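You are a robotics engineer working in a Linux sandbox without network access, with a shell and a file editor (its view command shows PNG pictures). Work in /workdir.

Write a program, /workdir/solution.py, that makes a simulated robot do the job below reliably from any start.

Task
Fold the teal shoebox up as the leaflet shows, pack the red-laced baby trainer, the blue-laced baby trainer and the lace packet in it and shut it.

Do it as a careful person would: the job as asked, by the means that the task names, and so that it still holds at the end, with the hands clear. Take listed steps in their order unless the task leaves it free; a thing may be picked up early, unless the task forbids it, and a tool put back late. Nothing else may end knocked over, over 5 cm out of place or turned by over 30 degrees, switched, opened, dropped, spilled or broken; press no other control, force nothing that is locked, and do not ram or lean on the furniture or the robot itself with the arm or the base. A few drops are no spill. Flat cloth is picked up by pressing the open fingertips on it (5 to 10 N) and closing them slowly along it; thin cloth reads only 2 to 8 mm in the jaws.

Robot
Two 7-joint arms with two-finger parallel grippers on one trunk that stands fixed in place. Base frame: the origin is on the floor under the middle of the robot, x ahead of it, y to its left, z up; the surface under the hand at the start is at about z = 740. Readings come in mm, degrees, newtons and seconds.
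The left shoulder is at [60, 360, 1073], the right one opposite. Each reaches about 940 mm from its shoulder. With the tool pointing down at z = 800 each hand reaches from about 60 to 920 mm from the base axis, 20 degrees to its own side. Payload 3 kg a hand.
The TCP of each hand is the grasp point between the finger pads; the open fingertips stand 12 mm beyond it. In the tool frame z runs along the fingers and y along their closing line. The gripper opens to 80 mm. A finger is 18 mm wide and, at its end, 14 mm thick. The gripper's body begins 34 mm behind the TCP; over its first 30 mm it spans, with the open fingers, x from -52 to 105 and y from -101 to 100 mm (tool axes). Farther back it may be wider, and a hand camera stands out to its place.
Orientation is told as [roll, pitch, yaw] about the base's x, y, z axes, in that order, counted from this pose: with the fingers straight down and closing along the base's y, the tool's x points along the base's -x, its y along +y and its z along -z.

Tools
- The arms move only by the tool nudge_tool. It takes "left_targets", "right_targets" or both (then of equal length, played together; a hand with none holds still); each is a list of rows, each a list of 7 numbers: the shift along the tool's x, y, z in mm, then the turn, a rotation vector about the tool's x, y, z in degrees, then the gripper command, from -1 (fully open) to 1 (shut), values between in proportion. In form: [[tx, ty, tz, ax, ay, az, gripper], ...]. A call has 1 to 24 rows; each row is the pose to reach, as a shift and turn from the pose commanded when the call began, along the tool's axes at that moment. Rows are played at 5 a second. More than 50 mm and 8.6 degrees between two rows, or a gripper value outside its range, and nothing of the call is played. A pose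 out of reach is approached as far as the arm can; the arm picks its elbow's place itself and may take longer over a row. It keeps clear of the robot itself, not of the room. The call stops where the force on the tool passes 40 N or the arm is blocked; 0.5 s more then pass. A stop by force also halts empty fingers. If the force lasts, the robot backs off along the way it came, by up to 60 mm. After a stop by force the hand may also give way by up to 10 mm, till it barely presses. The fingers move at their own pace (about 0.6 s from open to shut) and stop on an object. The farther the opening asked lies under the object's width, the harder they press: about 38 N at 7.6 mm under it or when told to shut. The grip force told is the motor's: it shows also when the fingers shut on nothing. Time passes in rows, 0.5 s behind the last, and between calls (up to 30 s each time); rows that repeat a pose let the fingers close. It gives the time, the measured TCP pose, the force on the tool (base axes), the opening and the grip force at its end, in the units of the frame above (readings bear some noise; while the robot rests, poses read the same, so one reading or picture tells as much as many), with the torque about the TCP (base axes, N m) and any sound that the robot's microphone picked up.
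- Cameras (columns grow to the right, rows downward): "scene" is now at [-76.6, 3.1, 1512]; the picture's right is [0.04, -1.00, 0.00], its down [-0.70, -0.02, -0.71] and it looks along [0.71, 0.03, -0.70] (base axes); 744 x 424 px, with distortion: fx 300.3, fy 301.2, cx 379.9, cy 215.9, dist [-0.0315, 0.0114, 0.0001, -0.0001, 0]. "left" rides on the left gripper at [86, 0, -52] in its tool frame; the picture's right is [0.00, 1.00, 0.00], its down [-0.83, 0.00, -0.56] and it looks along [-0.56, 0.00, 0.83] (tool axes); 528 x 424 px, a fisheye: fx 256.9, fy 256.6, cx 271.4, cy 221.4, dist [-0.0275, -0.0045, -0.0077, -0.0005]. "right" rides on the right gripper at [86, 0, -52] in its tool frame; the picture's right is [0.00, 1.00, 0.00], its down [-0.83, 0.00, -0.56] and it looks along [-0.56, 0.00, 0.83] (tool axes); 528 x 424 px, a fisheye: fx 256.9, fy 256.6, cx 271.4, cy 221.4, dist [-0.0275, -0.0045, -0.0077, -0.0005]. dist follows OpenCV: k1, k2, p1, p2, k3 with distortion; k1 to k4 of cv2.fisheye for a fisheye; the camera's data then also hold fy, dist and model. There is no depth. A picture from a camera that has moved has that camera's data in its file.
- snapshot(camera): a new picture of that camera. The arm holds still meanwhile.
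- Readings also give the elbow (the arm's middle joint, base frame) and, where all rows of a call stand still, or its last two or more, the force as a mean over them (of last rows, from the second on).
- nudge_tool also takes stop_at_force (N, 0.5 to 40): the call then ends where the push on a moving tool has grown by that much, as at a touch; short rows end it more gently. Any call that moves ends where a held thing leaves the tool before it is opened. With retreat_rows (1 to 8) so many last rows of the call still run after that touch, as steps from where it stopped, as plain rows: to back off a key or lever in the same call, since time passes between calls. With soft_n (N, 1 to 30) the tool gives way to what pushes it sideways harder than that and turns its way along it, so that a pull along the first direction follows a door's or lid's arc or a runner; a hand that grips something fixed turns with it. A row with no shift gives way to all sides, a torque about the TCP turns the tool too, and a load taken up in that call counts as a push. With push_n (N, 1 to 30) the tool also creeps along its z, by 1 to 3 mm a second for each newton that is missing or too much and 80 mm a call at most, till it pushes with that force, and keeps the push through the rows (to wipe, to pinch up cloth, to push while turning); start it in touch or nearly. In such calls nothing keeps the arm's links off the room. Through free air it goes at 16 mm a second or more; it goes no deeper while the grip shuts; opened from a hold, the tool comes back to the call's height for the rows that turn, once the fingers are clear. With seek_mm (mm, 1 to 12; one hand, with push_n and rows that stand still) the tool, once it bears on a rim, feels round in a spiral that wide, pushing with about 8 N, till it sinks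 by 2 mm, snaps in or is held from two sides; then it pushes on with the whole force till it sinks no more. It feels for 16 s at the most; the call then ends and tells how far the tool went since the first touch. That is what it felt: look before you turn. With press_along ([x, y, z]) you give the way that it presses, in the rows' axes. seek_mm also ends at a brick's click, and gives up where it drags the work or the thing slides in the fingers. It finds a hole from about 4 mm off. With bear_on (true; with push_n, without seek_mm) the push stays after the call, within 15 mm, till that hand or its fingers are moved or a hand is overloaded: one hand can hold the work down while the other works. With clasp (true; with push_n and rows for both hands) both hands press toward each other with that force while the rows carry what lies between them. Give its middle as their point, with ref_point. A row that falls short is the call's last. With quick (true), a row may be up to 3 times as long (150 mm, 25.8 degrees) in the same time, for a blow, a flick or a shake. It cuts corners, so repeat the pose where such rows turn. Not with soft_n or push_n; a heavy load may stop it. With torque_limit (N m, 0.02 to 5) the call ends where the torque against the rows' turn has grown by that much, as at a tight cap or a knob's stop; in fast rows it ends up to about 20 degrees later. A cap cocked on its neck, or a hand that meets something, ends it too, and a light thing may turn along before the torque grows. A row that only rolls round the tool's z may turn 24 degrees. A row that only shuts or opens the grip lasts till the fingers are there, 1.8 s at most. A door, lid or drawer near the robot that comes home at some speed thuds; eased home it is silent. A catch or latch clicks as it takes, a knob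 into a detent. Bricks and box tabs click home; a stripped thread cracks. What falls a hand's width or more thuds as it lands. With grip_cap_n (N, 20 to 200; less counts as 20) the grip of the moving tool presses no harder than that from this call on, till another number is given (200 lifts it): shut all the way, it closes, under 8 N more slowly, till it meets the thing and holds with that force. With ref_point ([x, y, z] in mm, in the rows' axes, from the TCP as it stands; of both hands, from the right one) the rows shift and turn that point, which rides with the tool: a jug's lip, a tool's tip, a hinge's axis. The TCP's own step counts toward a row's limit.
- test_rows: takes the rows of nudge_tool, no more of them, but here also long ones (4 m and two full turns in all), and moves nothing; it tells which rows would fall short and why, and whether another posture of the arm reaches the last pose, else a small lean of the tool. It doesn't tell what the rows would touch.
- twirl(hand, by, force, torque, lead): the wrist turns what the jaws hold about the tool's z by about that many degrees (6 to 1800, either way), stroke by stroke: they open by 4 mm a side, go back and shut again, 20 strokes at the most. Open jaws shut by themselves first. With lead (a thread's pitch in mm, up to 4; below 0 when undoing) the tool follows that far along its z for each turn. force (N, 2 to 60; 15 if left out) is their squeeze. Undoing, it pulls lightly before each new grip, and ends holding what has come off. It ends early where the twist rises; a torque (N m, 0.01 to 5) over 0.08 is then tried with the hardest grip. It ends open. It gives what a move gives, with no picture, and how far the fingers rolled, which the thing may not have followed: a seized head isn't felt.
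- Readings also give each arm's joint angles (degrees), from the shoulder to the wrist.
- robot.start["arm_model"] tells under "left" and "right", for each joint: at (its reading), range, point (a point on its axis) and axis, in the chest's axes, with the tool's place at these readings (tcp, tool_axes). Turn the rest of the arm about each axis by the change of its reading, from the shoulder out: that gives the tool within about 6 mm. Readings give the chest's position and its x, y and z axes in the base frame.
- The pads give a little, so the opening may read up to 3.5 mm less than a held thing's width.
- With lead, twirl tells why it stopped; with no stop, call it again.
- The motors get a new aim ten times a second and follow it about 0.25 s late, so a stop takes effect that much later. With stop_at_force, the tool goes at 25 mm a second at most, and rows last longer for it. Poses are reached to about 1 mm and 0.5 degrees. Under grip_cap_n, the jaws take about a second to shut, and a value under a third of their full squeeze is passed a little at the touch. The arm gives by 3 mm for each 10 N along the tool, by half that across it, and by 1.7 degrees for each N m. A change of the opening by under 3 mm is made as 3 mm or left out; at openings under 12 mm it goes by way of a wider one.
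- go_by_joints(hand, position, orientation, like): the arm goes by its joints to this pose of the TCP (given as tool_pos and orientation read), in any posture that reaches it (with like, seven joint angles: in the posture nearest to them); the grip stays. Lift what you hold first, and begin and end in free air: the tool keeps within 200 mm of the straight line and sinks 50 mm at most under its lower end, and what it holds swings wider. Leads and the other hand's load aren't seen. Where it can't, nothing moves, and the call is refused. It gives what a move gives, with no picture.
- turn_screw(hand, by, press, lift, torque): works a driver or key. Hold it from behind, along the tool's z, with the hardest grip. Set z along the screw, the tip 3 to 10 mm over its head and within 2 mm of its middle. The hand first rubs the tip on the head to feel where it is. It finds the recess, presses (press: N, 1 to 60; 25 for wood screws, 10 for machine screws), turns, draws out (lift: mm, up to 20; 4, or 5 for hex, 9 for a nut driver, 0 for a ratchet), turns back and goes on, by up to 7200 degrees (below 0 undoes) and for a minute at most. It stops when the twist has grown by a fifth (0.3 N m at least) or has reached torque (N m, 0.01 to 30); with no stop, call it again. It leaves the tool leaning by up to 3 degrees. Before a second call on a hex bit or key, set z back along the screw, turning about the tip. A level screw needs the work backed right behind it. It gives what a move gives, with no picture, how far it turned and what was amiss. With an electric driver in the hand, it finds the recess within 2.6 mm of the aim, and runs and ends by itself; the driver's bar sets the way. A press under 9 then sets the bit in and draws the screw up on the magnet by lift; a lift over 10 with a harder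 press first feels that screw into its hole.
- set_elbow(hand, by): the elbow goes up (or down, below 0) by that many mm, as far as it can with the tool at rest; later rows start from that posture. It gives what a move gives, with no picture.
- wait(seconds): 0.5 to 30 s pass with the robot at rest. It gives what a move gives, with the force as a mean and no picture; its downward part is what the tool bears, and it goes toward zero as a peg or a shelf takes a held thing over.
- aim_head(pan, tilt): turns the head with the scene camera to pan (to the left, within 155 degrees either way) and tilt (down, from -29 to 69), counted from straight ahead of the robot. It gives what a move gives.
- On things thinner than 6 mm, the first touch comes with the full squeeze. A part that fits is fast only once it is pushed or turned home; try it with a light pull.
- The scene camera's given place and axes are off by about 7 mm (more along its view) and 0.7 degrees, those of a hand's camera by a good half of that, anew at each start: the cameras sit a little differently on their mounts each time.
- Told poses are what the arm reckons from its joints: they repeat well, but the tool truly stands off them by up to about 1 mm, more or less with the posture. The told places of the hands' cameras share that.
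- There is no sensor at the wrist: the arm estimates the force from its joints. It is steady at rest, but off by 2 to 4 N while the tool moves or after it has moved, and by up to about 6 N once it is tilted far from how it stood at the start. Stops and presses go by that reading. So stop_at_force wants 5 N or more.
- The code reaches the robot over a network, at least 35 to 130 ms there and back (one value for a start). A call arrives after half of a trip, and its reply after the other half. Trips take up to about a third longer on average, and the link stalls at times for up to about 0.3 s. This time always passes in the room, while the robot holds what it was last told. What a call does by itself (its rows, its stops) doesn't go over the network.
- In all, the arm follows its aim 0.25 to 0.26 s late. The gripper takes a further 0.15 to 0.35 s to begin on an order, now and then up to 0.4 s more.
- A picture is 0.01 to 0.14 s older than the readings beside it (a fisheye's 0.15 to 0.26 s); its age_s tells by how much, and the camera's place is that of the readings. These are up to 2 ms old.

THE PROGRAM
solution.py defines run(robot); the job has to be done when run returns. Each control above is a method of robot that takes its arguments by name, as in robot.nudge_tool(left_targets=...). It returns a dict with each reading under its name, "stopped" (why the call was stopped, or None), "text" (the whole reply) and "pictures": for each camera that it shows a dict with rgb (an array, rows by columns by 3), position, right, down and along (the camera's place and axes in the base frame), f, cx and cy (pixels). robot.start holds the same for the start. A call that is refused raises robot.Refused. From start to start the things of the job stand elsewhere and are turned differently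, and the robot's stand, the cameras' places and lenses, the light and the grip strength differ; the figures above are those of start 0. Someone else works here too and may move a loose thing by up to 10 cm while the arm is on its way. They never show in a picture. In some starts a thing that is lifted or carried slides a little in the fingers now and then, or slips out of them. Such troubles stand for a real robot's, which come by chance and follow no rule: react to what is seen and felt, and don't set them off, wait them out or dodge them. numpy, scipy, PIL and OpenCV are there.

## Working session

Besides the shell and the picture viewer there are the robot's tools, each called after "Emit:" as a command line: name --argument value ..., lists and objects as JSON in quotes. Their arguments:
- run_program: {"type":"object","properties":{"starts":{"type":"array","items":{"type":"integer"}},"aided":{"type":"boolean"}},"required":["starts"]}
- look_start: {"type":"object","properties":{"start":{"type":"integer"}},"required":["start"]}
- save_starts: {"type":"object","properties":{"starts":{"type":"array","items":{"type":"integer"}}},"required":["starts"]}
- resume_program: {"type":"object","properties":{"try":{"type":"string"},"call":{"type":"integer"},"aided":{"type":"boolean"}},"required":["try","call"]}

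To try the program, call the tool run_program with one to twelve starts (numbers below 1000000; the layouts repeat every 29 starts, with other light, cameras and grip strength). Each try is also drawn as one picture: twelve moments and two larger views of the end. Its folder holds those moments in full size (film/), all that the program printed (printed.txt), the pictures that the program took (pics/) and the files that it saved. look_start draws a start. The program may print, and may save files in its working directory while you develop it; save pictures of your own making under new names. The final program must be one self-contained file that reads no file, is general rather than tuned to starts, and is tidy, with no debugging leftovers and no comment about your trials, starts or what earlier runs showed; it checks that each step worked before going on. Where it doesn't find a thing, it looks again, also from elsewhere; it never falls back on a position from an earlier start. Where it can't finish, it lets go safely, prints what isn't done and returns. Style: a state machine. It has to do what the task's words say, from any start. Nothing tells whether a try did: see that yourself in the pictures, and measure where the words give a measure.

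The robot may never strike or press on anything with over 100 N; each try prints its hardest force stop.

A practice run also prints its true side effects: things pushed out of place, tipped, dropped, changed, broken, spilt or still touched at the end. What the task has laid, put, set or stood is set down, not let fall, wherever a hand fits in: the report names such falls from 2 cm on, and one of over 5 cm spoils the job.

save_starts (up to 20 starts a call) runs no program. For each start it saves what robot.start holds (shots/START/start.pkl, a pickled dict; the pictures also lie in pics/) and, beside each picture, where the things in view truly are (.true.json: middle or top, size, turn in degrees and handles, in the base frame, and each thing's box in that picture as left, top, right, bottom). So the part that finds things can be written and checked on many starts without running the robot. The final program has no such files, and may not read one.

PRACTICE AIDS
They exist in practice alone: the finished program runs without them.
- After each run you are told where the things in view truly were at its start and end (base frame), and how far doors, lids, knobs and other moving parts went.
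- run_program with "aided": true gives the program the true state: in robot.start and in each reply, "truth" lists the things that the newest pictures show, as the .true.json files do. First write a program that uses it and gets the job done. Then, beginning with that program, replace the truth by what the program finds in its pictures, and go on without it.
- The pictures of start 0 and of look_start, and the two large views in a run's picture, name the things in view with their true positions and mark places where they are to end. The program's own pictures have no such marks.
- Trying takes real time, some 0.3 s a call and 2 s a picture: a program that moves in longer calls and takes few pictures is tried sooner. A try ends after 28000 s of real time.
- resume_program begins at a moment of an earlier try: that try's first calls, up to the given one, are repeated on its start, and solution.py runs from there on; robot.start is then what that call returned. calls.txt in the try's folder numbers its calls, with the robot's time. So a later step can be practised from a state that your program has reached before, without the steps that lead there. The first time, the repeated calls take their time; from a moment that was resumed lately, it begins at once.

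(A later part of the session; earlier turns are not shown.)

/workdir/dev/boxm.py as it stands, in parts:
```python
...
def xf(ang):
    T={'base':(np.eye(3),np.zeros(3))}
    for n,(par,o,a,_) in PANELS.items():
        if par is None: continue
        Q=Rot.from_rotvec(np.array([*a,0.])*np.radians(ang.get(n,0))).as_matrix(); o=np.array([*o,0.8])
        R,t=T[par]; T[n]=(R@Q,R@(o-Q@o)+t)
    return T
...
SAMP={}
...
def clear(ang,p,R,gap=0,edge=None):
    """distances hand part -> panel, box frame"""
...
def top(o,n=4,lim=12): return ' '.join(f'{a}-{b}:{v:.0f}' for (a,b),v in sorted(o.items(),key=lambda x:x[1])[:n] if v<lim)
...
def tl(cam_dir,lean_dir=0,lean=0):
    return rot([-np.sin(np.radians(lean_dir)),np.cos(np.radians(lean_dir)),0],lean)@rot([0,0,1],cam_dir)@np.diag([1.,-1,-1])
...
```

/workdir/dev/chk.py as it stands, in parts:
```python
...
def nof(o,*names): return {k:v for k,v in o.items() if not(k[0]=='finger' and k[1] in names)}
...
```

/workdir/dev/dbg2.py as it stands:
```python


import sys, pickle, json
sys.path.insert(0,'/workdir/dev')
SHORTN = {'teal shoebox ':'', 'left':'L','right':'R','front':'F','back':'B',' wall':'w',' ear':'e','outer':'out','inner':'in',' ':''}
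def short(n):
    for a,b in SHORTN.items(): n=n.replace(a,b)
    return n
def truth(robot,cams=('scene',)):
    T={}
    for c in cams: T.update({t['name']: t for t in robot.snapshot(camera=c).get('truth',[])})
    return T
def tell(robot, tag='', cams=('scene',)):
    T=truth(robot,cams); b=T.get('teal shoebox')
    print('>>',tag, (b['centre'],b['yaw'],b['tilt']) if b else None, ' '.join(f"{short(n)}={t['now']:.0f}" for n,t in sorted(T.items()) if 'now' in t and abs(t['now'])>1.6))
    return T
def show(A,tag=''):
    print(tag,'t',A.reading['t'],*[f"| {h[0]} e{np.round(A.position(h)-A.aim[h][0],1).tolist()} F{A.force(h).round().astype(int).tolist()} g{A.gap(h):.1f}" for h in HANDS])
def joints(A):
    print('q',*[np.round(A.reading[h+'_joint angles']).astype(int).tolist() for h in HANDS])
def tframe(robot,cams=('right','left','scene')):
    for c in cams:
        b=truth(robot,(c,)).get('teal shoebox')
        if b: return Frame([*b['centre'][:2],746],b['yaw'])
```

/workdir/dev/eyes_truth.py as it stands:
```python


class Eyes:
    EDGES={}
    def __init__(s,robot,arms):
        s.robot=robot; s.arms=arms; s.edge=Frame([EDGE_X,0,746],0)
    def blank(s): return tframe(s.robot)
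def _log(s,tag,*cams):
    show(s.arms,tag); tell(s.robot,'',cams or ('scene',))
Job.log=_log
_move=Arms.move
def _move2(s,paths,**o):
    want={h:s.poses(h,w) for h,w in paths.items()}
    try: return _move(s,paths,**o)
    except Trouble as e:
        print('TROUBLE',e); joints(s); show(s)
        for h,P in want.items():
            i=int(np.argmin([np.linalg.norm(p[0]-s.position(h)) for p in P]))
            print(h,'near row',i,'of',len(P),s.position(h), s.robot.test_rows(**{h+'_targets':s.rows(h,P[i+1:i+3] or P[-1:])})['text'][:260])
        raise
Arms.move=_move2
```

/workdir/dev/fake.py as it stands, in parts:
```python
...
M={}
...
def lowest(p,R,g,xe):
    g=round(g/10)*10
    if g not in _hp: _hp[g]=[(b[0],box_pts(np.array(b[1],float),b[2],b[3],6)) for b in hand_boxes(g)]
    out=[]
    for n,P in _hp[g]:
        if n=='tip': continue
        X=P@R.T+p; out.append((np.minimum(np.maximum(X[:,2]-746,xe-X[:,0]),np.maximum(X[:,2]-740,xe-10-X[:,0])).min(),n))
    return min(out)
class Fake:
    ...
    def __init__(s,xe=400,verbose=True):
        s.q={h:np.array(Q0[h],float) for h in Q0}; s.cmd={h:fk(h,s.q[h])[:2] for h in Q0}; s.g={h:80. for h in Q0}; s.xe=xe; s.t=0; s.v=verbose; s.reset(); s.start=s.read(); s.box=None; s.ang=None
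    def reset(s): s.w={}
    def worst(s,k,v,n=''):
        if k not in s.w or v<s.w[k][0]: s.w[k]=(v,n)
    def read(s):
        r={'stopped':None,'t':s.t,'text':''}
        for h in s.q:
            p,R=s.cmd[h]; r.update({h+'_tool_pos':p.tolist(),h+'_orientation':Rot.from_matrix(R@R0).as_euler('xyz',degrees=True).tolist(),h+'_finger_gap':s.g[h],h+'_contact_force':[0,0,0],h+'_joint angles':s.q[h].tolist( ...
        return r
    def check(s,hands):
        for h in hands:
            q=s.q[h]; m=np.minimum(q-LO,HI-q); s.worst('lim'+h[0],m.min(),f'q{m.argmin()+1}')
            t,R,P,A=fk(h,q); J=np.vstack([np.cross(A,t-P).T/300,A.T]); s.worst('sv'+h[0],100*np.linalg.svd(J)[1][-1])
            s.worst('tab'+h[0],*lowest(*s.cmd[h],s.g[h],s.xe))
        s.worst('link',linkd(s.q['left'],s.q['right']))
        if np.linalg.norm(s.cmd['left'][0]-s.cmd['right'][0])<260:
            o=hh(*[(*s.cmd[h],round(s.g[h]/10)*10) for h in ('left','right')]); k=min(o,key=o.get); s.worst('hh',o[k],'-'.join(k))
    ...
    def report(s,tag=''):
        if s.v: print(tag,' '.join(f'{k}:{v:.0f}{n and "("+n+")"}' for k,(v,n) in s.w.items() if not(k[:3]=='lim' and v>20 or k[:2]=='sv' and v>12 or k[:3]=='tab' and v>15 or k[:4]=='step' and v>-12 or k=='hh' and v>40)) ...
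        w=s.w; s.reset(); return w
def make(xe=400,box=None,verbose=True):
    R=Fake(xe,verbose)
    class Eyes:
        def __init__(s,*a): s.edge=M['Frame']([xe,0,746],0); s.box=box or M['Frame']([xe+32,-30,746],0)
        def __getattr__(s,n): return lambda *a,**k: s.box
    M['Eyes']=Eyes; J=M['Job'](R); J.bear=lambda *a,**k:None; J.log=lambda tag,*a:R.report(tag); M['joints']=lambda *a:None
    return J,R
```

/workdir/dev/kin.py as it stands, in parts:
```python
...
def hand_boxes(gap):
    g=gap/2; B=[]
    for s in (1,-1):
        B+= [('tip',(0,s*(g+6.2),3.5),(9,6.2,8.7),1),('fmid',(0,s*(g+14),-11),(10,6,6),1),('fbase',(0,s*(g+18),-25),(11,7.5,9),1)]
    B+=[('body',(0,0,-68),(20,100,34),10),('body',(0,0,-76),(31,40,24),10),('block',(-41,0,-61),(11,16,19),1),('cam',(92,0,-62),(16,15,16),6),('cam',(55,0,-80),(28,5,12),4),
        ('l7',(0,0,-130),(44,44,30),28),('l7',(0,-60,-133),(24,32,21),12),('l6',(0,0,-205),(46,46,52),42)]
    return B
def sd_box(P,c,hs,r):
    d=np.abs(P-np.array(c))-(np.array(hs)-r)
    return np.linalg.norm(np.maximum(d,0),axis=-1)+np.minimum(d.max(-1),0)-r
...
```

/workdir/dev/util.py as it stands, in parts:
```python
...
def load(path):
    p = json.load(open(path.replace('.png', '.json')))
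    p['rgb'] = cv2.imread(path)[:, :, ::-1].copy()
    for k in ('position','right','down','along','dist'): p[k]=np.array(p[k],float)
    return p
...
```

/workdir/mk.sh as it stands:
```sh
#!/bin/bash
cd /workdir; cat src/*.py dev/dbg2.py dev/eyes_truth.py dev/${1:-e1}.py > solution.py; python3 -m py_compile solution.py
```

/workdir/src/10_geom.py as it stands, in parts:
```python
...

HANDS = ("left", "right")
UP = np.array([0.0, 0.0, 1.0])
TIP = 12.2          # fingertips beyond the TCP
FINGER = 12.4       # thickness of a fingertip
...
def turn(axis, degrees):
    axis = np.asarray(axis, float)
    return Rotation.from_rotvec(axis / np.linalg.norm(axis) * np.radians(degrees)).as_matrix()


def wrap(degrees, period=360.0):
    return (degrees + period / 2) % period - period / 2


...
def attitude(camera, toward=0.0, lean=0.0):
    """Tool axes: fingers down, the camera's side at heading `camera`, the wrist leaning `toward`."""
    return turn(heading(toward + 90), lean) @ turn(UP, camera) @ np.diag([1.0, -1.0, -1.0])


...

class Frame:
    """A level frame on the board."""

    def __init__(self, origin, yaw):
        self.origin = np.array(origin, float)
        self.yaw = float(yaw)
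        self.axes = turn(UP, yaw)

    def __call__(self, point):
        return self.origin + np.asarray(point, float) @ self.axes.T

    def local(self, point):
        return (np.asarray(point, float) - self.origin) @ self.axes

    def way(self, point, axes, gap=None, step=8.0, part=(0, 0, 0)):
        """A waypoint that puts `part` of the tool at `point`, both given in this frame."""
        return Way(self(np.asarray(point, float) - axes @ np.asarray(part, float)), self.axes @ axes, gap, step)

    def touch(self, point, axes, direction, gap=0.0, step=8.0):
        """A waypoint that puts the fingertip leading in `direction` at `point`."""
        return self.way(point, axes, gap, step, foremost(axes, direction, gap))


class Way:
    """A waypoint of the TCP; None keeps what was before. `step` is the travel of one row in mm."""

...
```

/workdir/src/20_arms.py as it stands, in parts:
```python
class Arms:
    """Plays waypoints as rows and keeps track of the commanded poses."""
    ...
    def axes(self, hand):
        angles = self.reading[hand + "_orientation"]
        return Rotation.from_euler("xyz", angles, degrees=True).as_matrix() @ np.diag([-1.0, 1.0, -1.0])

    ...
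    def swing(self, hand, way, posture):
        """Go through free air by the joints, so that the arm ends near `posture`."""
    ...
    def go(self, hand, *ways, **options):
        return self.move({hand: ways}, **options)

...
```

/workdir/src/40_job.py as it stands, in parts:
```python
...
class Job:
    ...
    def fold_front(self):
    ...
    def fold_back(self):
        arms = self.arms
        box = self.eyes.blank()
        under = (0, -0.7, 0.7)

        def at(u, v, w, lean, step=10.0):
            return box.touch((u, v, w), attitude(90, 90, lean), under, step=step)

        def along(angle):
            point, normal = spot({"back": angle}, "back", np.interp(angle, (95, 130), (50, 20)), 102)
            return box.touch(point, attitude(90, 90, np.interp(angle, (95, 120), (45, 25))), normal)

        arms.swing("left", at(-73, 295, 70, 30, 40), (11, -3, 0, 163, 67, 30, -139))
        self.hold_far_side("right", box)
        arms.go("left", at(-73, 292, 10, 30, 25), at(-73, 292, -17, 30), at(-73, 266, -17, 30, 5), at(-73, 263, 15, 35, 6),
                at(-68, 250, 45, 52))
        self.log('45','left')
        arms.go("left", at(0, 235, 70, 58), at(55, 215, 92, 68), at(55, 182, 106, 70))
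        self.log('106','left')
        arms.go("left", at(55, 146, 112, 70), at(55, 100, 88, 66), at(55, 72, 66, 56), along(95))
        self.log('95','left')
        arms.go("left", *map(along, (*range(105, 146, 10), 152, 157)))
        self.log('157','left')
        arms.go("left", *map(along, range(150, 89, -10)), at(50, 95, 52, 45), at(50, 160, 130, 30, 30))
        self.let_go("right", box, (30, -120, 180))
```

```bash
cd /workdir && cat > /tmp/t3.py <<'E'
exec(open('/workdir/dev/fake.py').read())
globals().update({k:M[k] for k in ('attitude','Frame','Way','UP')})
box=Frame([432,-30,746],0)
for p in [(-68,250,45,52),(-35,243,60,54),(0,235,70,58),(0,235,76,55),(55,215,92,68),(55,212,98,64),(55,182,106,70),(55,182,110,68),(55,146,112,70),(55,100,88,66),(55,100,90,62),(55,72,66,56),(55,72,66,52),(50,60,46,45),(50,60,46,40)]:
    w=box.touch(p[:3],attitude(90,90,p[3]),(0,-.7,.7)); print(p,lowest(w.position,w.axes,0,400))
E
python3 /tmp/t3.py
```

```text
(-68, 250, 45, 52) (np.float64(11.0), 'cam')
(-35, 243, 60, 54) (np.float64(2.0640869735431124), 'cam')
(0, 235, 70, 58) (np.float64(4.124555670012569), 'cam')
(0, 235, 76, 55) (np.float64(16.050879813017673), 'cam')
(55, 215, 92, 68) (np.float64(7.783866464517814), 'cam')
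(55, 212, 98, 64) (np.float64(20.837503303146036), 'cam')
(55, 182, 106, 70) (np.float64(18.34880597779579), 'cam')
(55, 182, 110, 68) (np.float64(25.783866464517814), 'cam')
(55, 146, 112, 70) (np.float64(24.34880597779579), 'cam')
(55, 100, 88, 66) (np.float64(7.260451154929569), 'cam')
(55, 100, 90, 62) (np.float64(16.51037589218663), 'cam')
(55, 72, 66, 56) (np.float64(4.0561357938311176), 'cam')
(55, 72, 66, 52) (np.float64(12.143343315077459), 'cam')
(50, 60, 46, 45) (np.float64(6.907402640469513), 'cam')
(50, 60, 46, 40) (np.float64(17.823560039089898), 'cam')
```

```bash
cd /workdir && python3 - <<'E'
s=open('src/40_job.py').read()
s=s.replace("at(0, 235, 70, 58), at(55, 215, 92, 68), at(55, 182, 106, 70)","at(-35, 243, 62, 50), at(0, 235, 76, 55), at(55, 212, 98, 65), at(55, 182, 108, 69)")
s=s.replace("at(55, 100, 88, 66), at(55, 72, 66, 56)","at(55, 100, 90, 63), at(55, 72, 66, 52)").replace("(45, 25))), normal)","(42, 25))), normal)")
open('src/40_job.py','w').write(s)
E
cat > dev/e1.py <<'E'


EDGE_X=396
def run(robot):
    J=Job(robot)
    J.fold_front(); J.log('B')
    J.fold_back(); J.log('C')
E
./mk.sh
```

```text
(no output)
```

Emit:
resume_program --try "021_start8" --call 39 --aided true

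```text
start 8: the program ran to its end; ended at 161 s after 50 calls; force stops 0; side effects: none; picture: runs/026_start8/film.png
truly, at the start (base frame, mm): teal shoebox middle [541.0, 43.0, 747.0], turned -90.0 degrees; red-laced baby trainer middle [655.0, 284.0, 766.0], turned -127.0 degrees; teal shoebox inside top [545.0, 43.0, 748.0], turned -90.0 degrees; blue-laced baby trainer middle [715.0, -229.0, 766.0], turned -158.0 degrees; lace packet middle [492.0, -322.0, 755.0], turned -6.0 degrees; teal shoebox left wall top middle [540.0, 188.0, 747.0], turned to -0.0 degrees (shut 90.0, open 0.0); teal shoebox left outer wall middle [540.0, 157.0, 747.0], turned to 0.0 degrees (shut 90.0, open 0.0); teal shoebox left inner wall middle [540.0, 219.0, 747.0], turned to -0.0 degrees (shut 90.0, open 0.0); teal shoebox left back ear middle [623.0, 151.0, 747.0], turned to 0.0 degrees (shut 90.0, open 0.0); teal shoebox left front ear middle [457.0, 151.0, 747.0], turned to -0.0 degrees (shut 90.0, open 0.0); teal shoebox right inner wall middle [542.0, -133.0, 747.0], turned to -0.0 degrees (shut 90.0, open 0.0); teal shoebox right wall top middle [541.0, -102.0, 747.0], turned to -0.0 degrees (shut 90.0, open 0.0); teal shoebox back wall middle [625.0, 43.0, 747.0], turned to -0.0 degrees (shut 90.0, open 0.0); packing kit board middle [616.0, 43.0, 743.0], turned -90.0 degrees; teal shoebox left lid wing middle [710.0, 143.0, 747.0], turned to 0.0 degrees (shut 90.0, open 0.0); teal shoebox right outer wall middle [541.0, -71.0, 747.0], turned to 0.0 degrees (shut 90.0, open 0.0)
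truly, at the end (base frame, mm): teal shoebox middle [430.0, -30.0, 747.0], turned 0.0 degrees; red-laced baby trainer middle [655.0, 284.0, 766.0], turned -127.0 degrees; teal shoebox inside top [430.0, -26.0, 748.0], turned 0.0 degrees; blue-laced baby trainer middle [715.0, -229.0, 766.0], turned -158.0 degrees; lace packet middle [492.0, -322.0, 755.0], turned -6.0 degrees; teal shoebox tuck flap middle [430.0, 70.0, 933.0], turned to 8.7 degrees (shut 90.0, open 0.0); teal shoebox right lid wing middle [529.0, 56.0, 856.0], turned to 0.0 degrees (shut 90.0, open 0.0); teal shoebox lid middle [430.0, 56.0, 855.0], turned to 5.4 degrees (shut 90.0, open 0.0); teal shoebox back wall middle [430.0, 35.0, 774.0], turned to 71.9 degrees (shut 90.0, open 0.0); teal shoebox right back ear middle [538.0, 35.0, 772.0], turned to -1.1 degrees (shut 90.0, open 0.0); teal shoebox left lid wing middle [331.0, 56.0, 856.0], turned to 0.0 degrees (shut 90.0, open 0.0); teal shoebox right front ear middle [538.0, -92.0, 773.0], turned to -5.1 degrees (shut 90.0, open 0.0); packing kit board middle [616.0, 43.0, 743.0], turned -90.0 degrees; teal shoebox left back ear middle [322.0, 35.0, 772.0], turned to -1.1 degrees (shut 90.0, open 0.0); teal shoebox right inner wall middle [605.0, -30.0, 747.0], turned to 0.0 degrees (shut 90.0, open 0.0); teal shoebox right wall top middle [575.0, -30.0, 747.0], turned to -0.0 degrees (shut 90.0, open 0.0)
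truly, parts that move: teal shoebox left wall top turns from 90 (shut) to 0 (open) degrees: -0 at the start, -0 to -0 on the way, -0 at the end; teal shoebox left outer wall turns from 90 (shut) to 0 (open) degrees: 0 at the start, -1.6 to 0 on the way, -1.6 at the end; teal shoebox left inner wall turns from 90 (shut) to 0 (open) degrees: -0 at the start, -0 to -0 on the way, 0 at the end; teal shoebox left back ear turns from 90 (shut) to 0 (open) degrees: 0 at the start, -9.4 to 0 on the way, -1.1 at the end; teal shoebox left front ear turns from 90 (shut) to 0 (open) degrees: -0 at the start, -16.6 to -0 on the way, -5.3 at the end; teal shoebox right inner wall turns from 90 (shut) to 0 (open) degrees: -0 at the start, -0 to 4 on the way, 0 at the end; teal shoebox right wall top turns from 90 (shut) to 0 (open) degrees: -0 at the start, -0.2 to 4 on the way, -0 at the end; teal shoebox back wall turns from 90 (shut) to 0 (open) degrees: -0 at the start, -0 to 148.3 on the way, 71.9 at the end
phase1 t 102.0 | l e[-0.1, -0.0, 0.2] F[-2, 1, 0] g0.0 | r e[-0.3, -1.0, -0.3] F[1, -2, -1] g0.0
>>  ([426.0, -30.0, 747.0], 0.0, 0) Fw=51
q [-36, 42, 63, 130, -25, 30, -68] [30, 18, -3, 144, 76, 24, -135]
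146 t 116.0 | l e[1.4, -0.3, 10.8] F[-7, 5, 23] g59.8 | r e[-0.2, -2.2, 1.1] F[0, -6, 3] g0.0
>>  ([427.0, -29.0, 747.0], 0.0, 0) Fw=143 LFe=-4 RFe=-4
152 t 116.9 | l e[1.8, -0.3, 10.8] F[-6, 5, 22] g59.8 | r e[0.0, -3.0, 1.9] F[-1, -8, 7] g0.0
>>  ([427.0, -27.0, 747.0], -1.0, 0) Fw=147 LFe=-9 RFe=-9
157 t 117.8 | l e[2.2, -0.2, 10.7] F[-5, 4, 22] g59.8 | r e[0.1, -3.5, 2.6] F[0, -10, 9] g0.0
>>  ([428.0, -26.0, 747.0], -1.0, 0) Fw=150 LFe=-17 RFe=-17
q [7, 65, 38, 74, -26, 68, -136] [36, 26, 4, 134, 79, 18, -127]
B t 124.4 | l e[-0.4, -1.0, 1.1] F[-2, -1, 0] g59.8 | r e[-0.2, -1.0, -0.8] F[1, 0, 0] g0.0
>>  ([427.0, -26.0, 747.0], -1.0, 0) Fw=81 LFe=-5 RFe=-5
45 t 142.4 | l e[-1.5, 1.7, 0.7] F[-5, 5, -1] g0.0 | r e[1.8, 1.1, 9.6] F[-4, -4, 21] g59.5
>>  ([429.0, -27.0, 753.0], -1.0, 4) lid=9 RBe=3 RFe=-5 Routw=4 tuckflap=4
106 t 146.9 | l e[-1.0, -0.1, -0.1] F[-2, 2, -2] g0.0 | r e[3.5, 0.7, 9.6] F[0, -4, 20] g59.8
>>  ([434.0, -25.0, 776.0], -1.0, 14) Bw=23 lid=20 RBe=2 RFe=-5 Rinw=4 Routw=6 Rwtop=4 tuckflap=8
95 t 151.0 | l e[-0.2, -0.3, 1.2] F[-2, 3, 1] g0.0 | r e[3.5, 0.8, 9.6] F[0, -4, 20] g59.8
>>  ([431.0, -25.0, 747.0], -1.0, 0) Bw=96 Fw=81 lid=6 RFe=-5 tuckflap=9
157 t 154.0 | l e[-0.2, 2.9, 4.6] F[-5, 11, 12] g0.0 | r e[3.8, 0.3, 9.5] F[2, -4, 19] g59.8
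>>  ([432.0, -32.0, 747.0], 0.0, 0) Bw=148 Fw=81 LBe=-9 lid=7 RBe=-10 RFe=-5
C t 161.1 | l e[-0.5, -0.6, -0.3] F[-2, 0, 1] g0.0 | r e[-1.7, 0.3, -0.3] F[1, 0, -2] g59.5
>>  ([430.0, -30.0, 747.0], 0.0, 0) Bw=72 lid=5 RFe=-5 tuckflap=9
```

View /workdir/runs/026_start8/film.png

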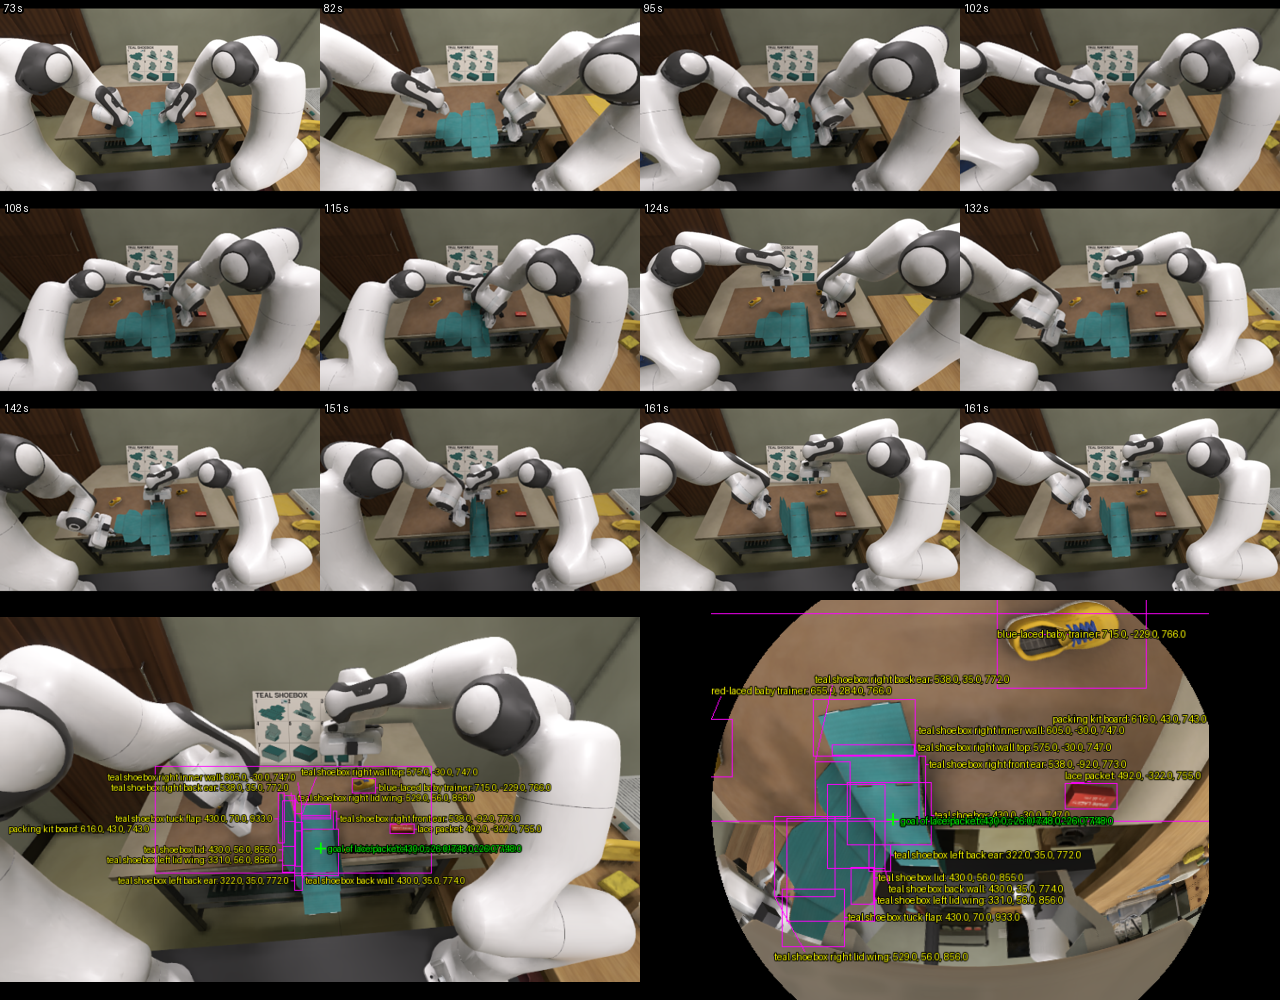

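```bash
cd /workdir
tail -3 runs/026_start8/calls.txt
cat > /tmp/t4.py <<'E'
exec(open('/workdir/dev/chk.py').read())
res=[]
for bw in (72,):
  ang={'front':90,'back':bw,'lid':6,'tuck':9,'Lfe':87}
  for cam in (-90,-105,-120,-135,-150,180):
    for tow in (cam,cam-30,cam+30):
      for lean in (25,35,42):
        R=tl(cam,tow,lean)
        for u in (-120,-126):
          for w in (14,22,30):
            # slide back till finger clear of ear by 4
            for v in range(70,120,3):
                p=np.array([u,v,w])-R@np.array([0,0,12.2])
                T=xf(ang); X=(SAMP['Lbe']@T['Lbe'][0].T+T['Lbe'][1]-p)@R
                if min(sd_box(X,*b[1:]).min() for b in hand_boxes(0)[:6])>4: break
            o=nof(clear(ang,p,R),'Lbe'); res.append((min(o.values()),cam,tow,lean,u,v,w,top(o,3,20)))
res.sort(reverse=True)
for r in res[:25]: print(round(r[0]),*r[1:])
E
time python3 /tmp/t4.py
```

```text
87 158.9 s nudge_tool
88 161.1 s nudge_tool
89 161.2 s snapshot
10 -150 -180 42 -126 88 30 cam-table:10 block-Lwing:11 body-Lwing:16
10 -135 -165 42 -126 97 30 cam-table:10 body-Lwing:10 cam-Lin:15
9 180 150 42 -120 85 30 block-Lwing:9 cam-table:10 body-Lwing:11
9 180 150 42 -126 85 30 block-Lwing:9 cam-table:10 body-Lwing:17
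8 -150 -180 42 -120 94 30 body-Lwing:8 cam-table:10 block-Lwing:14
7 -150 -180 35 -126 88 30 block-Lwing:7 body-Lwing:7 finger-Lwing:18
7 180 150 35 -126 88 14 finger-table:7 cam-table:8 block-Lwing:11
6 -150 -180 35 -126 97 14 body-Lwing:6 finger-table:7 cam-table:8
6 180 150 35 -126 85 22 block-Lwing:6 body-Lwing:9 finger-table:15
6 180 150 35 -120 88 14 body-Lwing:6 finger-table:7 cam-table:8
5 -120 -150 42 -126 100 30 body-Lwing:5 cam-Lin:8 cam-table:10
4 180 150 35 -126 85 30 block-Lwing:4 body-Lwing:9
4 -150 -180 35 -126 97 22 body-Lwing:4 finger-table:15 cam-table:16
4 -135 -165 42 -120 100 30 body-Lwing:4 cam-table:10 cam-Lin:12
3 180 150 35 -120 88 22 body-Lwing:3 block-Lwing:9 finger-table:15
3 180 150 35 -120 85 30 body-Lwing:3 block-Lwing:5 finger-Lwing:19
2 -135 -165 35 -126 103 14 body-Lwing:2 finger-table:7 cam-table:8
2 180 150 42 -120 88 22 cam-table:2 body-Lwing:12 block-Lwing:13
2 180 150 42 -126 82 22 cam-table:2 block-Lwing:7 finger-table:13
2 -150 -180 42 -120 97 22 cam-table:2 body-Lwing:8 finger-table:13
2 -150 -180 42 -126 94 22 cam-table:2 finger-table:13 body-Lwing:14
2 -135 -165 42 -120 103 22 cam-table:2 body-Lwing:3 cam-Lin:6
2 -135 -165 42 -126 100 22 cam-table:2 cam-Lin:9 body-Lwing:9
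2 -150 -150 35 -126 109 14 block-Lwing:2 cam-table:2 body-Lwing:6
1 -135 -165 35 -126 97 30 body-Lwing:1 finger-Lwing:13 block-Lwing:14
real	0m6.523s
user	0m6.539s
sys	0m0.073s
```

```bash
cd /workdir && python3 - <<'E'
s=open('src/10_geom.py').read()
old=s[s.index('class Frame:'):s.index('    def touch(self')]
new='''class Frame:
    """A level frame on the board. With mirror = -1 its first axis is reversed."""

    def __init__(self, origin, yaw, mirror=1):
        self.origin = np.array(origin, float)
        self.yaw = float(yaw)
        self.mirror = mirror
        self.axes = turn(UP, yaw) @ np.diag([mirror, 1.0, 1.0])

    def __call__(self, point):
        return self.origin + np.asarray(point, float) @ self.axes.T

    def local(self, point):
        return (np.asarray(point, float) - self.origin) @ self.axes

    def side(self, hand):
        """The frame whose first axis points to that hand's side."""
        return Frame(self.origin, self.yaw, 1 if hand == "right" else -1)

    def way(self, point, axes, gap=None, step=8.0, part=(0, 0, 0)):
        """A waypoint that puts `part` of the tool at `point`, both given in this frame."""
        position = self(np.asarray(point, float) - axes @ np.asarray(part, float))
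        return Way(position, self.axes @ axes @ np.diag([1.0, self.mirror, 1.0]), gap, step)

'''
s=s.replace(old,new).replace('''HANDS = ("left", "right")
''','''HANDS = ("left", "right")
OTHER = {"left": "right", "right": "left"}
''')
open('src/10_geom.py','w').write(s)
s=open('src/40_job.py').read()
s+='''
    def holding(self, box, hand, lift=0.0, gap=0.0, step=8.0, out=0.0):
        """The pose in which that hand pinches the front wall near its own end."""
        return box.side(hand).way((66, -56 - out, 39 + lift), attitude(0, 0, 20), gap, step)

    def pinch_front(self, hand, box, posture):
        arms = self.arms
        arms.swing(hand, self.holding(box, hand, 90, 44, 40, 5), posture)
        arms.go(hand, self.holding(box, hand, 25, 44, 25, 5), self.holding(box, hand, 0, 44, 10, 4),
                self.holding(box, hand, 0, 14, 2, 1), self.holding(box, hand))
        arms.go(hand, Way(), Way())

    def leave_front(self, hand, box):
        self.arms.go(hand, self.holding(box, hand, 0, 30), self.holding(box, hand, 0, 30, 8, 3),
                     self.holding(box, hand, 40, 30, 15, 5), self.holding(box, hand, 130, 30, 40, 50))

    def turn_box(self):
        arms, edge = self.arms, self.eyes.edge
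        box = self.eyes.blank()
        arms.go("left", box.way((20, 330, 200), attitude(150), step=45))
        self.pinch_front("right", box, (25, 30, 10, 115, 0, 60, -155))
        self.log('pinched')
        goal = Frame(edge((80, 40, 0)), edge.yaw - 90)
        arms.go("right", *(self.holding(Frame(box.origin + (goal.origin - box.origin) * min(1, 2 * share),
                                              box.yaw + wrap(goal.yaw - box.yaw) * share), "right", step=14)
                           for share in np.linspace(0, 1, 13)[1:]))
        return goal

    def fold_ears(self, hand, box):
        arms, side = self.arms, box.side(hand)

        def tip(u, v, w, camera=-90, toward=-90, lean=0, gap=0, step=8.0):
            return side.way((u, v, w), attitude(camera, toward, lean), gap, step, (0, -gap / 2, TIP))

        arms.swing(hand, tip(190, 60, 110, 0, 0, 35, 50), (20, 30, 15, 120, 50, 30, -110))
        arms.go(hand, tip(160, 86, 34, 0, 0, 35, 50, 25), tip(123, 84, 30, 0, 0, 35, 50))
        self.log('behind',hand)
        arms.go(hand, tip(123, 48, 28, -10, 0, 32, 50), tip(120, 36, 26, -30, -20, 26), tip(106, 26, 24, -60, -45, 20))
        self.log('90',hand)
        arms.go(hand, tip(80, 24, 22, -85, -60, 15), tip(55, 32, 22, -90, -60, 15))
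        self.log('130',hand)
        for v in (44, 54, 62):
            arms.go(hand, tip(48, v, 22, -90, -60, 15))
            self.log('v%d'%v,hand)
        arms.go(hand, tip(48, 30, 22, -90, -60, 15), tip(45, 15, 26, -90, 0, 10), tip(50, 0, 80, -90, 0, 10, step=20),
                tip(122, -76, 80, -90, 0, 10, step=30))
        self.log('back ear',hand)
        arms.go(hand, tip(122, -76, 22, -90, 0, 10, step=20), tip(120, -36, 22, -90, 0, 10), tip(102, -20, 22, -90, 0, 10),
                tip(72, -18, 22, -90, 0, 10), tip(52, -26, 22, -90, 0, 10))
        self.log('130',hand)
        for v in (-34, -39):
            arms.go(hand, tip(48, v, 22, -90, 0, 10))
            self.log('v%d'%v,hand)
        arms.go(hand, tip(45, -15, 24, -90, 0, 10), tip(50, -10, 80, -90, 0, 10, step=20),
                tip(220, -40, 150, step=40))
        self.log('ears',hand)
'''
open('src/40_job.py','w').write(s)
s=open('dev/fake.py').read()
s=s.replace('''        s.worst('link',''','''        if s.ang is not None:
            for h in hands:
                p=s.box.local(s.cmd[h][0]); R=s.box.axes.T@s.cmd[h][1]
                if np.linalg.norm(p)<330:
                    o={k:v for k,v in clear(s.ang,p,R,round(s.g[h]/10)*10).items() if k[1]!='table' and not(k[0]=='finger' and k[1][1:] in s.skip)}
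                    k=min(o,key=o.get); s.worst('tabbox'+h[0],o[k],'-'.join(k))
        s.worst('link',''').replace("s.ang=None","s.ang=None; s.skip=()")
open('dev/fake.py','w').write(s)
E
cat > /tmp/t2.py <<'E'
exec(open('/workdir/dev/fake.py').read())
for xe in (388,447):
    J,R=make(xe,verbose=False); J.fold_front(); J.fold_back(); R.report(); R.v=True
    R.box=J.eyes.box; R.ang={'front':85,'back':72,'lid':6,'tuck':9}; R.skip=('ront',)
    J.log=lambda tag,*a:(R.report(tag),setattr(R,'ang',None))
    box=J.turn_box(); R.report('turned')
    J.log=lambda tag,*a:R.report(tag)
    R.box=box; R.ang={'front':90,'back':72,'lid':6,'tuck':9}; R.skip=('ront','be','fe')
    J.fold_ears('left',box); print()
E
python3 /tmp/t2.py
```

```text
pinched stepl:-13 liml:16(q4) link:216 tabboxr:4(finger-Rfe) l-2[1,-16,8,157,4,39,-24] r5[20,30,10,122,7,46,-156]
turned link:170 l-2[1,-16,8,157,4,39,-24] r9[25,25,22,140,61,6,-106]
   like left [20, 30, 15, 120, 50, 30, -110] -> [-2, 9, 10, 143, 60, 39, -134] 0
behind tabboxl:7(block-Lwing) link:173 l7[2,27,15,133,69,29,-139] r9[25,25,22,140,61,6,-106]
90 svl:6 tabboxl:10(body-Lwing) link:45 l10[14,28,21,133,103,-5,-102] r9[25,25,22,140,61,6,-106]
130 liml:5(q6) svl:4 tabboxl:2(cam-front) link:4 hh:5(body-body) l26[4,42,40,118,111,-28,-85] r9[25,25,22,140,61,6,-106]
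v44 liml:3(q6) tabboxl:-3(block-lid) link:10 hh:-2(body-body) l28[3,45,41,114,112,-30,-88] r9[25,25,22,140,61,6,-106]
v54 liml:1(q6) tabboxl:-9(block-lid) link:14 hh:-2(body-body) l30[2,47,42,111,112,-32,-90] r9[25,25,22,140,61,6,-106]
v62 liml:0(q6) tabboxl:-12(block-lid) link:17 hh:-2(body-body) l31[1,48,43,109,113,-33,-92] r9[25,25,22,140,61,6,-106]
back ear stepl:-14 liml:0(q6) tabboxl:-9(block-lid) link:-1 hh:-2(body-body) IKl:-14 l16[-9,26,39,129,164,-27,-139] r9[25,25,22,140,61,6,-106]
130 liml:2(q5) tabboxl:14(body-Lfe) link:22 hh:-3(body-block) l19[8,41,30,111,157,-28,-130] r9[25,25,22,140,61,6,-106]
v-34 liml:5(q6) tabboxl:7(body-Lfe) link:18 hh:-8(body-block) l19[9,41,30,112,157,-28,-129] r9[25,25,22,140,61,6,-106]
v-39 liml:6(q6) tabboxl:5(body-Lfe) link:18 hh:-8(body-block) l19[9,40,30,113,158,-27,-129] r9[25,25,22,140,61,6,-106]
ears liml:0(q6) tabboxl:8(body-Lfe) link:15 hh:-9(body-block) IKl:-32 l10[-15,17,36,126,164,-33,-149] r9[25,25,22,140,61,6,-106]

pinched stepl:-12 link:214 tabboxr:4(finger-Rfe) l1[16,-6,-9,147,-2,40,-21] r5[20,36,8,110,5,52,-157]
turned link:178 l1[16,-6,-9,147,-2,40,-21] r6[27,28,14,133,51,12,-101]
   like left [20, 30, 15, 120, 50, 30, -110] -> [-1, 16, 8, 133, 55, 41, -129] 0
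behind tabboxl:7(block-Lwing) link:180 l6[3,32,12,123,61,32,-132] r6[27,28,14,133,51,12,-101]
90 svl:12 tabboxl:10(body-Lwing) link:43 l3[24,30,7,131,72,2,-73] r6[27,28,14,133,51,12,-101]
130 tabboxl:2(cam-front) link:-32 hh:5(body-body) l-10[53,34,-18,127,56,9,-16] r6[27,28,14,133,51,12,-101]
v44 tabboxl:-3(block-lid) link:-31 hh:-2(body-body) l-12[54,36,-20,125,55,11,-14] r6[27,28,14,133,51,12,-101]
v54 tabboxl:-9(block-lid) link:-27 hh:-2(body-body) l-12[54,37,-20,123,54,12,-13] r6[27,28,14,133,51,12,-101]
v62 tabboxl:-12(block-lid) link:-19 hh:-2(body-body) l-13[53,37,-21,122,53,13,-13] r6[27,28,14,133,51,12,-101]
back ear tabboxl:-9(block-lid) link:-39 hh:-2(body-body) l-6[60,11,-31,149,42,21,-9] r6[27,28,14,133,51,12,-101]
130 tabboxl:14(body-Lfe) link:-30 hh:-3(body-block) l-11[57,30,-23,132,54,24,-13] r6[27,28,14,133,51,12,-101]
v-34 tabboxl:7(body-Lfe) link:-37 hh:-8(body-block) l-11[58,29,-23,133,54,23,-12] r6[27,28,14,133,51,12,-101]
v-39 tabboxl:5(body-Lfe) link:-40 hh:-8(body-block) l-11[58,29,-22,133,55,23,-12] r6[27,28,14,133,51,12,-101]
ears stepl:-14 tabboxl:8(body-Lfe) link:-37 hh:-9(body-block) l3[69,-4,-56,149,-5,33,17] r6[27,28,14,133,51,12,-101]
```

```bash
cd /workdir && python3 - <<'E'
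import json,glob,numpy as np
for s in range(29):
    T={}
    for c in ('scene','left','right'):
        for t in json.load(open(f'shots/{s}/pics/000_{c}.true.json')): T[t['name']]=t
    b=T.get('packing kit board'); 
    f=lambda n:(f"{T[n]['centre'][0]:.0f},{T[n]['centre'][1]:.0f},{T[n]['yaw']:.0f}" if n in T else '-')
    print(s,'edge',round(b['centre'][0]-220),'y',round(b['centre'][1]),'| box',f('teal shoebox'),'| R',f('red-laced baby trainer'),'| B',f('blue-laced baby trainer'),'| P',f('lace packet'))
E
```

```text
Traceback (most recent call last):
  File "<stdin>", line 5, in <module>
TypeError: string indices must be integers, not 'str'
```

```bash
cd /workdir && python3 - <<'E'
import json,glob,numpy as np
for s in range(29):
    T={}
    for c in ('scene','left','right'):
        j=json.load(open(f'shots/{s}/pics/000_{c}.true.json'))
        for t in [v for v in j.values() if isinstance(v,list)][0]: T[t['name']]=t
    b=T.get('packing kit board'); 
    f=lambda n:(f"{T[n]['centre'][0]:.0f},{T[n]['centre'][1]:.0f},{T[n]['yaw']:.0f}" if n in T else '-')
    print(s,round(b['centre'][0]-220),round(b['centre'][1]),'box',f('teal shoebox'),'R',f('red-laced baby trainer'),'B',f('blue-laced baby trainer'),'P',f('lace packet'))
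E
```

```text
Traceback (most recent call last):
  File "<stdin>", line 9, in <module>
TypeError: 'NoneType' object is not subscriptable
```

```bash
cd /workdir && python3 - <<'E'
import json,glob,numpy as np
for s in range(29):
    T={}
    for c in ('scene','left','right'):
        j=json.load(open(f'shots/{s}/pics/000_{c}.true.json'))
        for v in j.values():
            if isinstance(v,list):
                for t in v:
                    if isinstance(t,dict) and 'name' in t: T[t['name']]=t
    b=T.get('packing kit board',{'centre':[220,0]}); 
    f=lambda n:(f"{T[n]['centre'][0]:.0f},{T[n]['centre'][1]:.0f},{T[n]['yaw']:.0f}" if n in T else '-')
    print(s,round(b['centre'][0]-220),round(b['centre'][1]),'box',f('teal shoebox'),'R',f('red-laced baby trainer'),'B',f('blue-laced baby trainer'),'P',f('lace packet'))
E
```

```text
0 0 0 box 587,45,-89 R 775,321,-49 B 774,-246,23 P 658,-275,89
1 0 0 box 559,24,-116 R 659,279,-90 B 701,-269,-38 P 560,-399,98
2 0 0 box 637,-75,47 R 750,226,-160 B 749,-272,107 P 470,-310,5
3 444 4 box 680,-37,41 R 777,185,-89 B 790,-276,-108 P 542,-349,110
4 0 0 box 531,37,-90 R 706,297,153 B 674,-168,63 P 442,-220,2
5 0 0 box 535,25,-90 R 647,289,143 B 664,-202,73 P 514,-222,-84
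6 439 14 box 651,24,150 R 772,232,84 B 790,-248,127 P 508,-299,-1
7 398 -28 box 609,36,-176 R 754,241,162 B 733,-293,109 P 488,-244,35
8 396 43 box 541,43,-90 R 655,284,-127 B 715,-229,-158 P 492,-322,-6
9 435 -11 box 580,-11,-90 R 766,187,71 B 777,-222,-26 P 591,-252,-64
10 392 -49 box 619,-70,24 R 750,168,95 B 704,-309,-90 P 450,-325,-131
11 443 29 box 588,28,-89 R 724,322,-53 B 721,-190,-171 P 624,-347,113
12 0 0 box 561,32,-127 R 667,293,76 B 727,-264,131 P 534,-303,-40
13 0 0 box 585,25,-90 R 769,258,121 B 721,-239,5 P 545,-328,105
14 0 0 box 534,-9,-90 R 749,172,-87 B 724,-235,25 P 465,-259,115
15 0 0 box 649,63,160 R 703,267,-26 B 808,-276,139 P 682,-329,151
16 447 -11 box 587,24,-103 R 775,270,122 B 742,-293,157 P 598,-260,-52
17 390 -25 box 608,-87,-3 R 655,275,-90 B 664,-295,135 P 469,-377,-54
18 388 1 box 626,-30,-13 R 652,301,-90 B 739,-270,-166 P 631,-324,162
19 0 0 box 586,12,-90 R 766,211,-68 B 791,-260,22 P 658,-284,-16
20 0 0 box 609,64,-75 R 784,314,-95 B 792,-215,92 P 682,-303,-3
21 0 0 box 540,15,-89 R 708,317,130 B 692,-239,45 P 468,-281,42
22 0 0 box 500,8,-90 R 677,228,-133 B 695,-265,123 P 460,-289,123
23 0 0 box 594,19,-141 R 675,251,38 B 747,-302,-141 P 530,-344,21
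24 0 0 box 585,-25,-90 R 746,236,-82 B 738,-306,-63 P 566,-360,164
25 400 -12 box 545,-11,-90 R 760,163,-73 B 747,-236,-142 P 487,-364,81
26 0 0 box 547,-50,-107 R 724,145,-145 B 749,-357,147 P 641,-285,-71
27 388 36 box 533,36,-90 R 722,331,127 B 698,-240,117 P 436,-264,-146
28 441 14 box 691,-36,42 R 738,318,-176 B 702,-248,84 P 569,-352,-34
```

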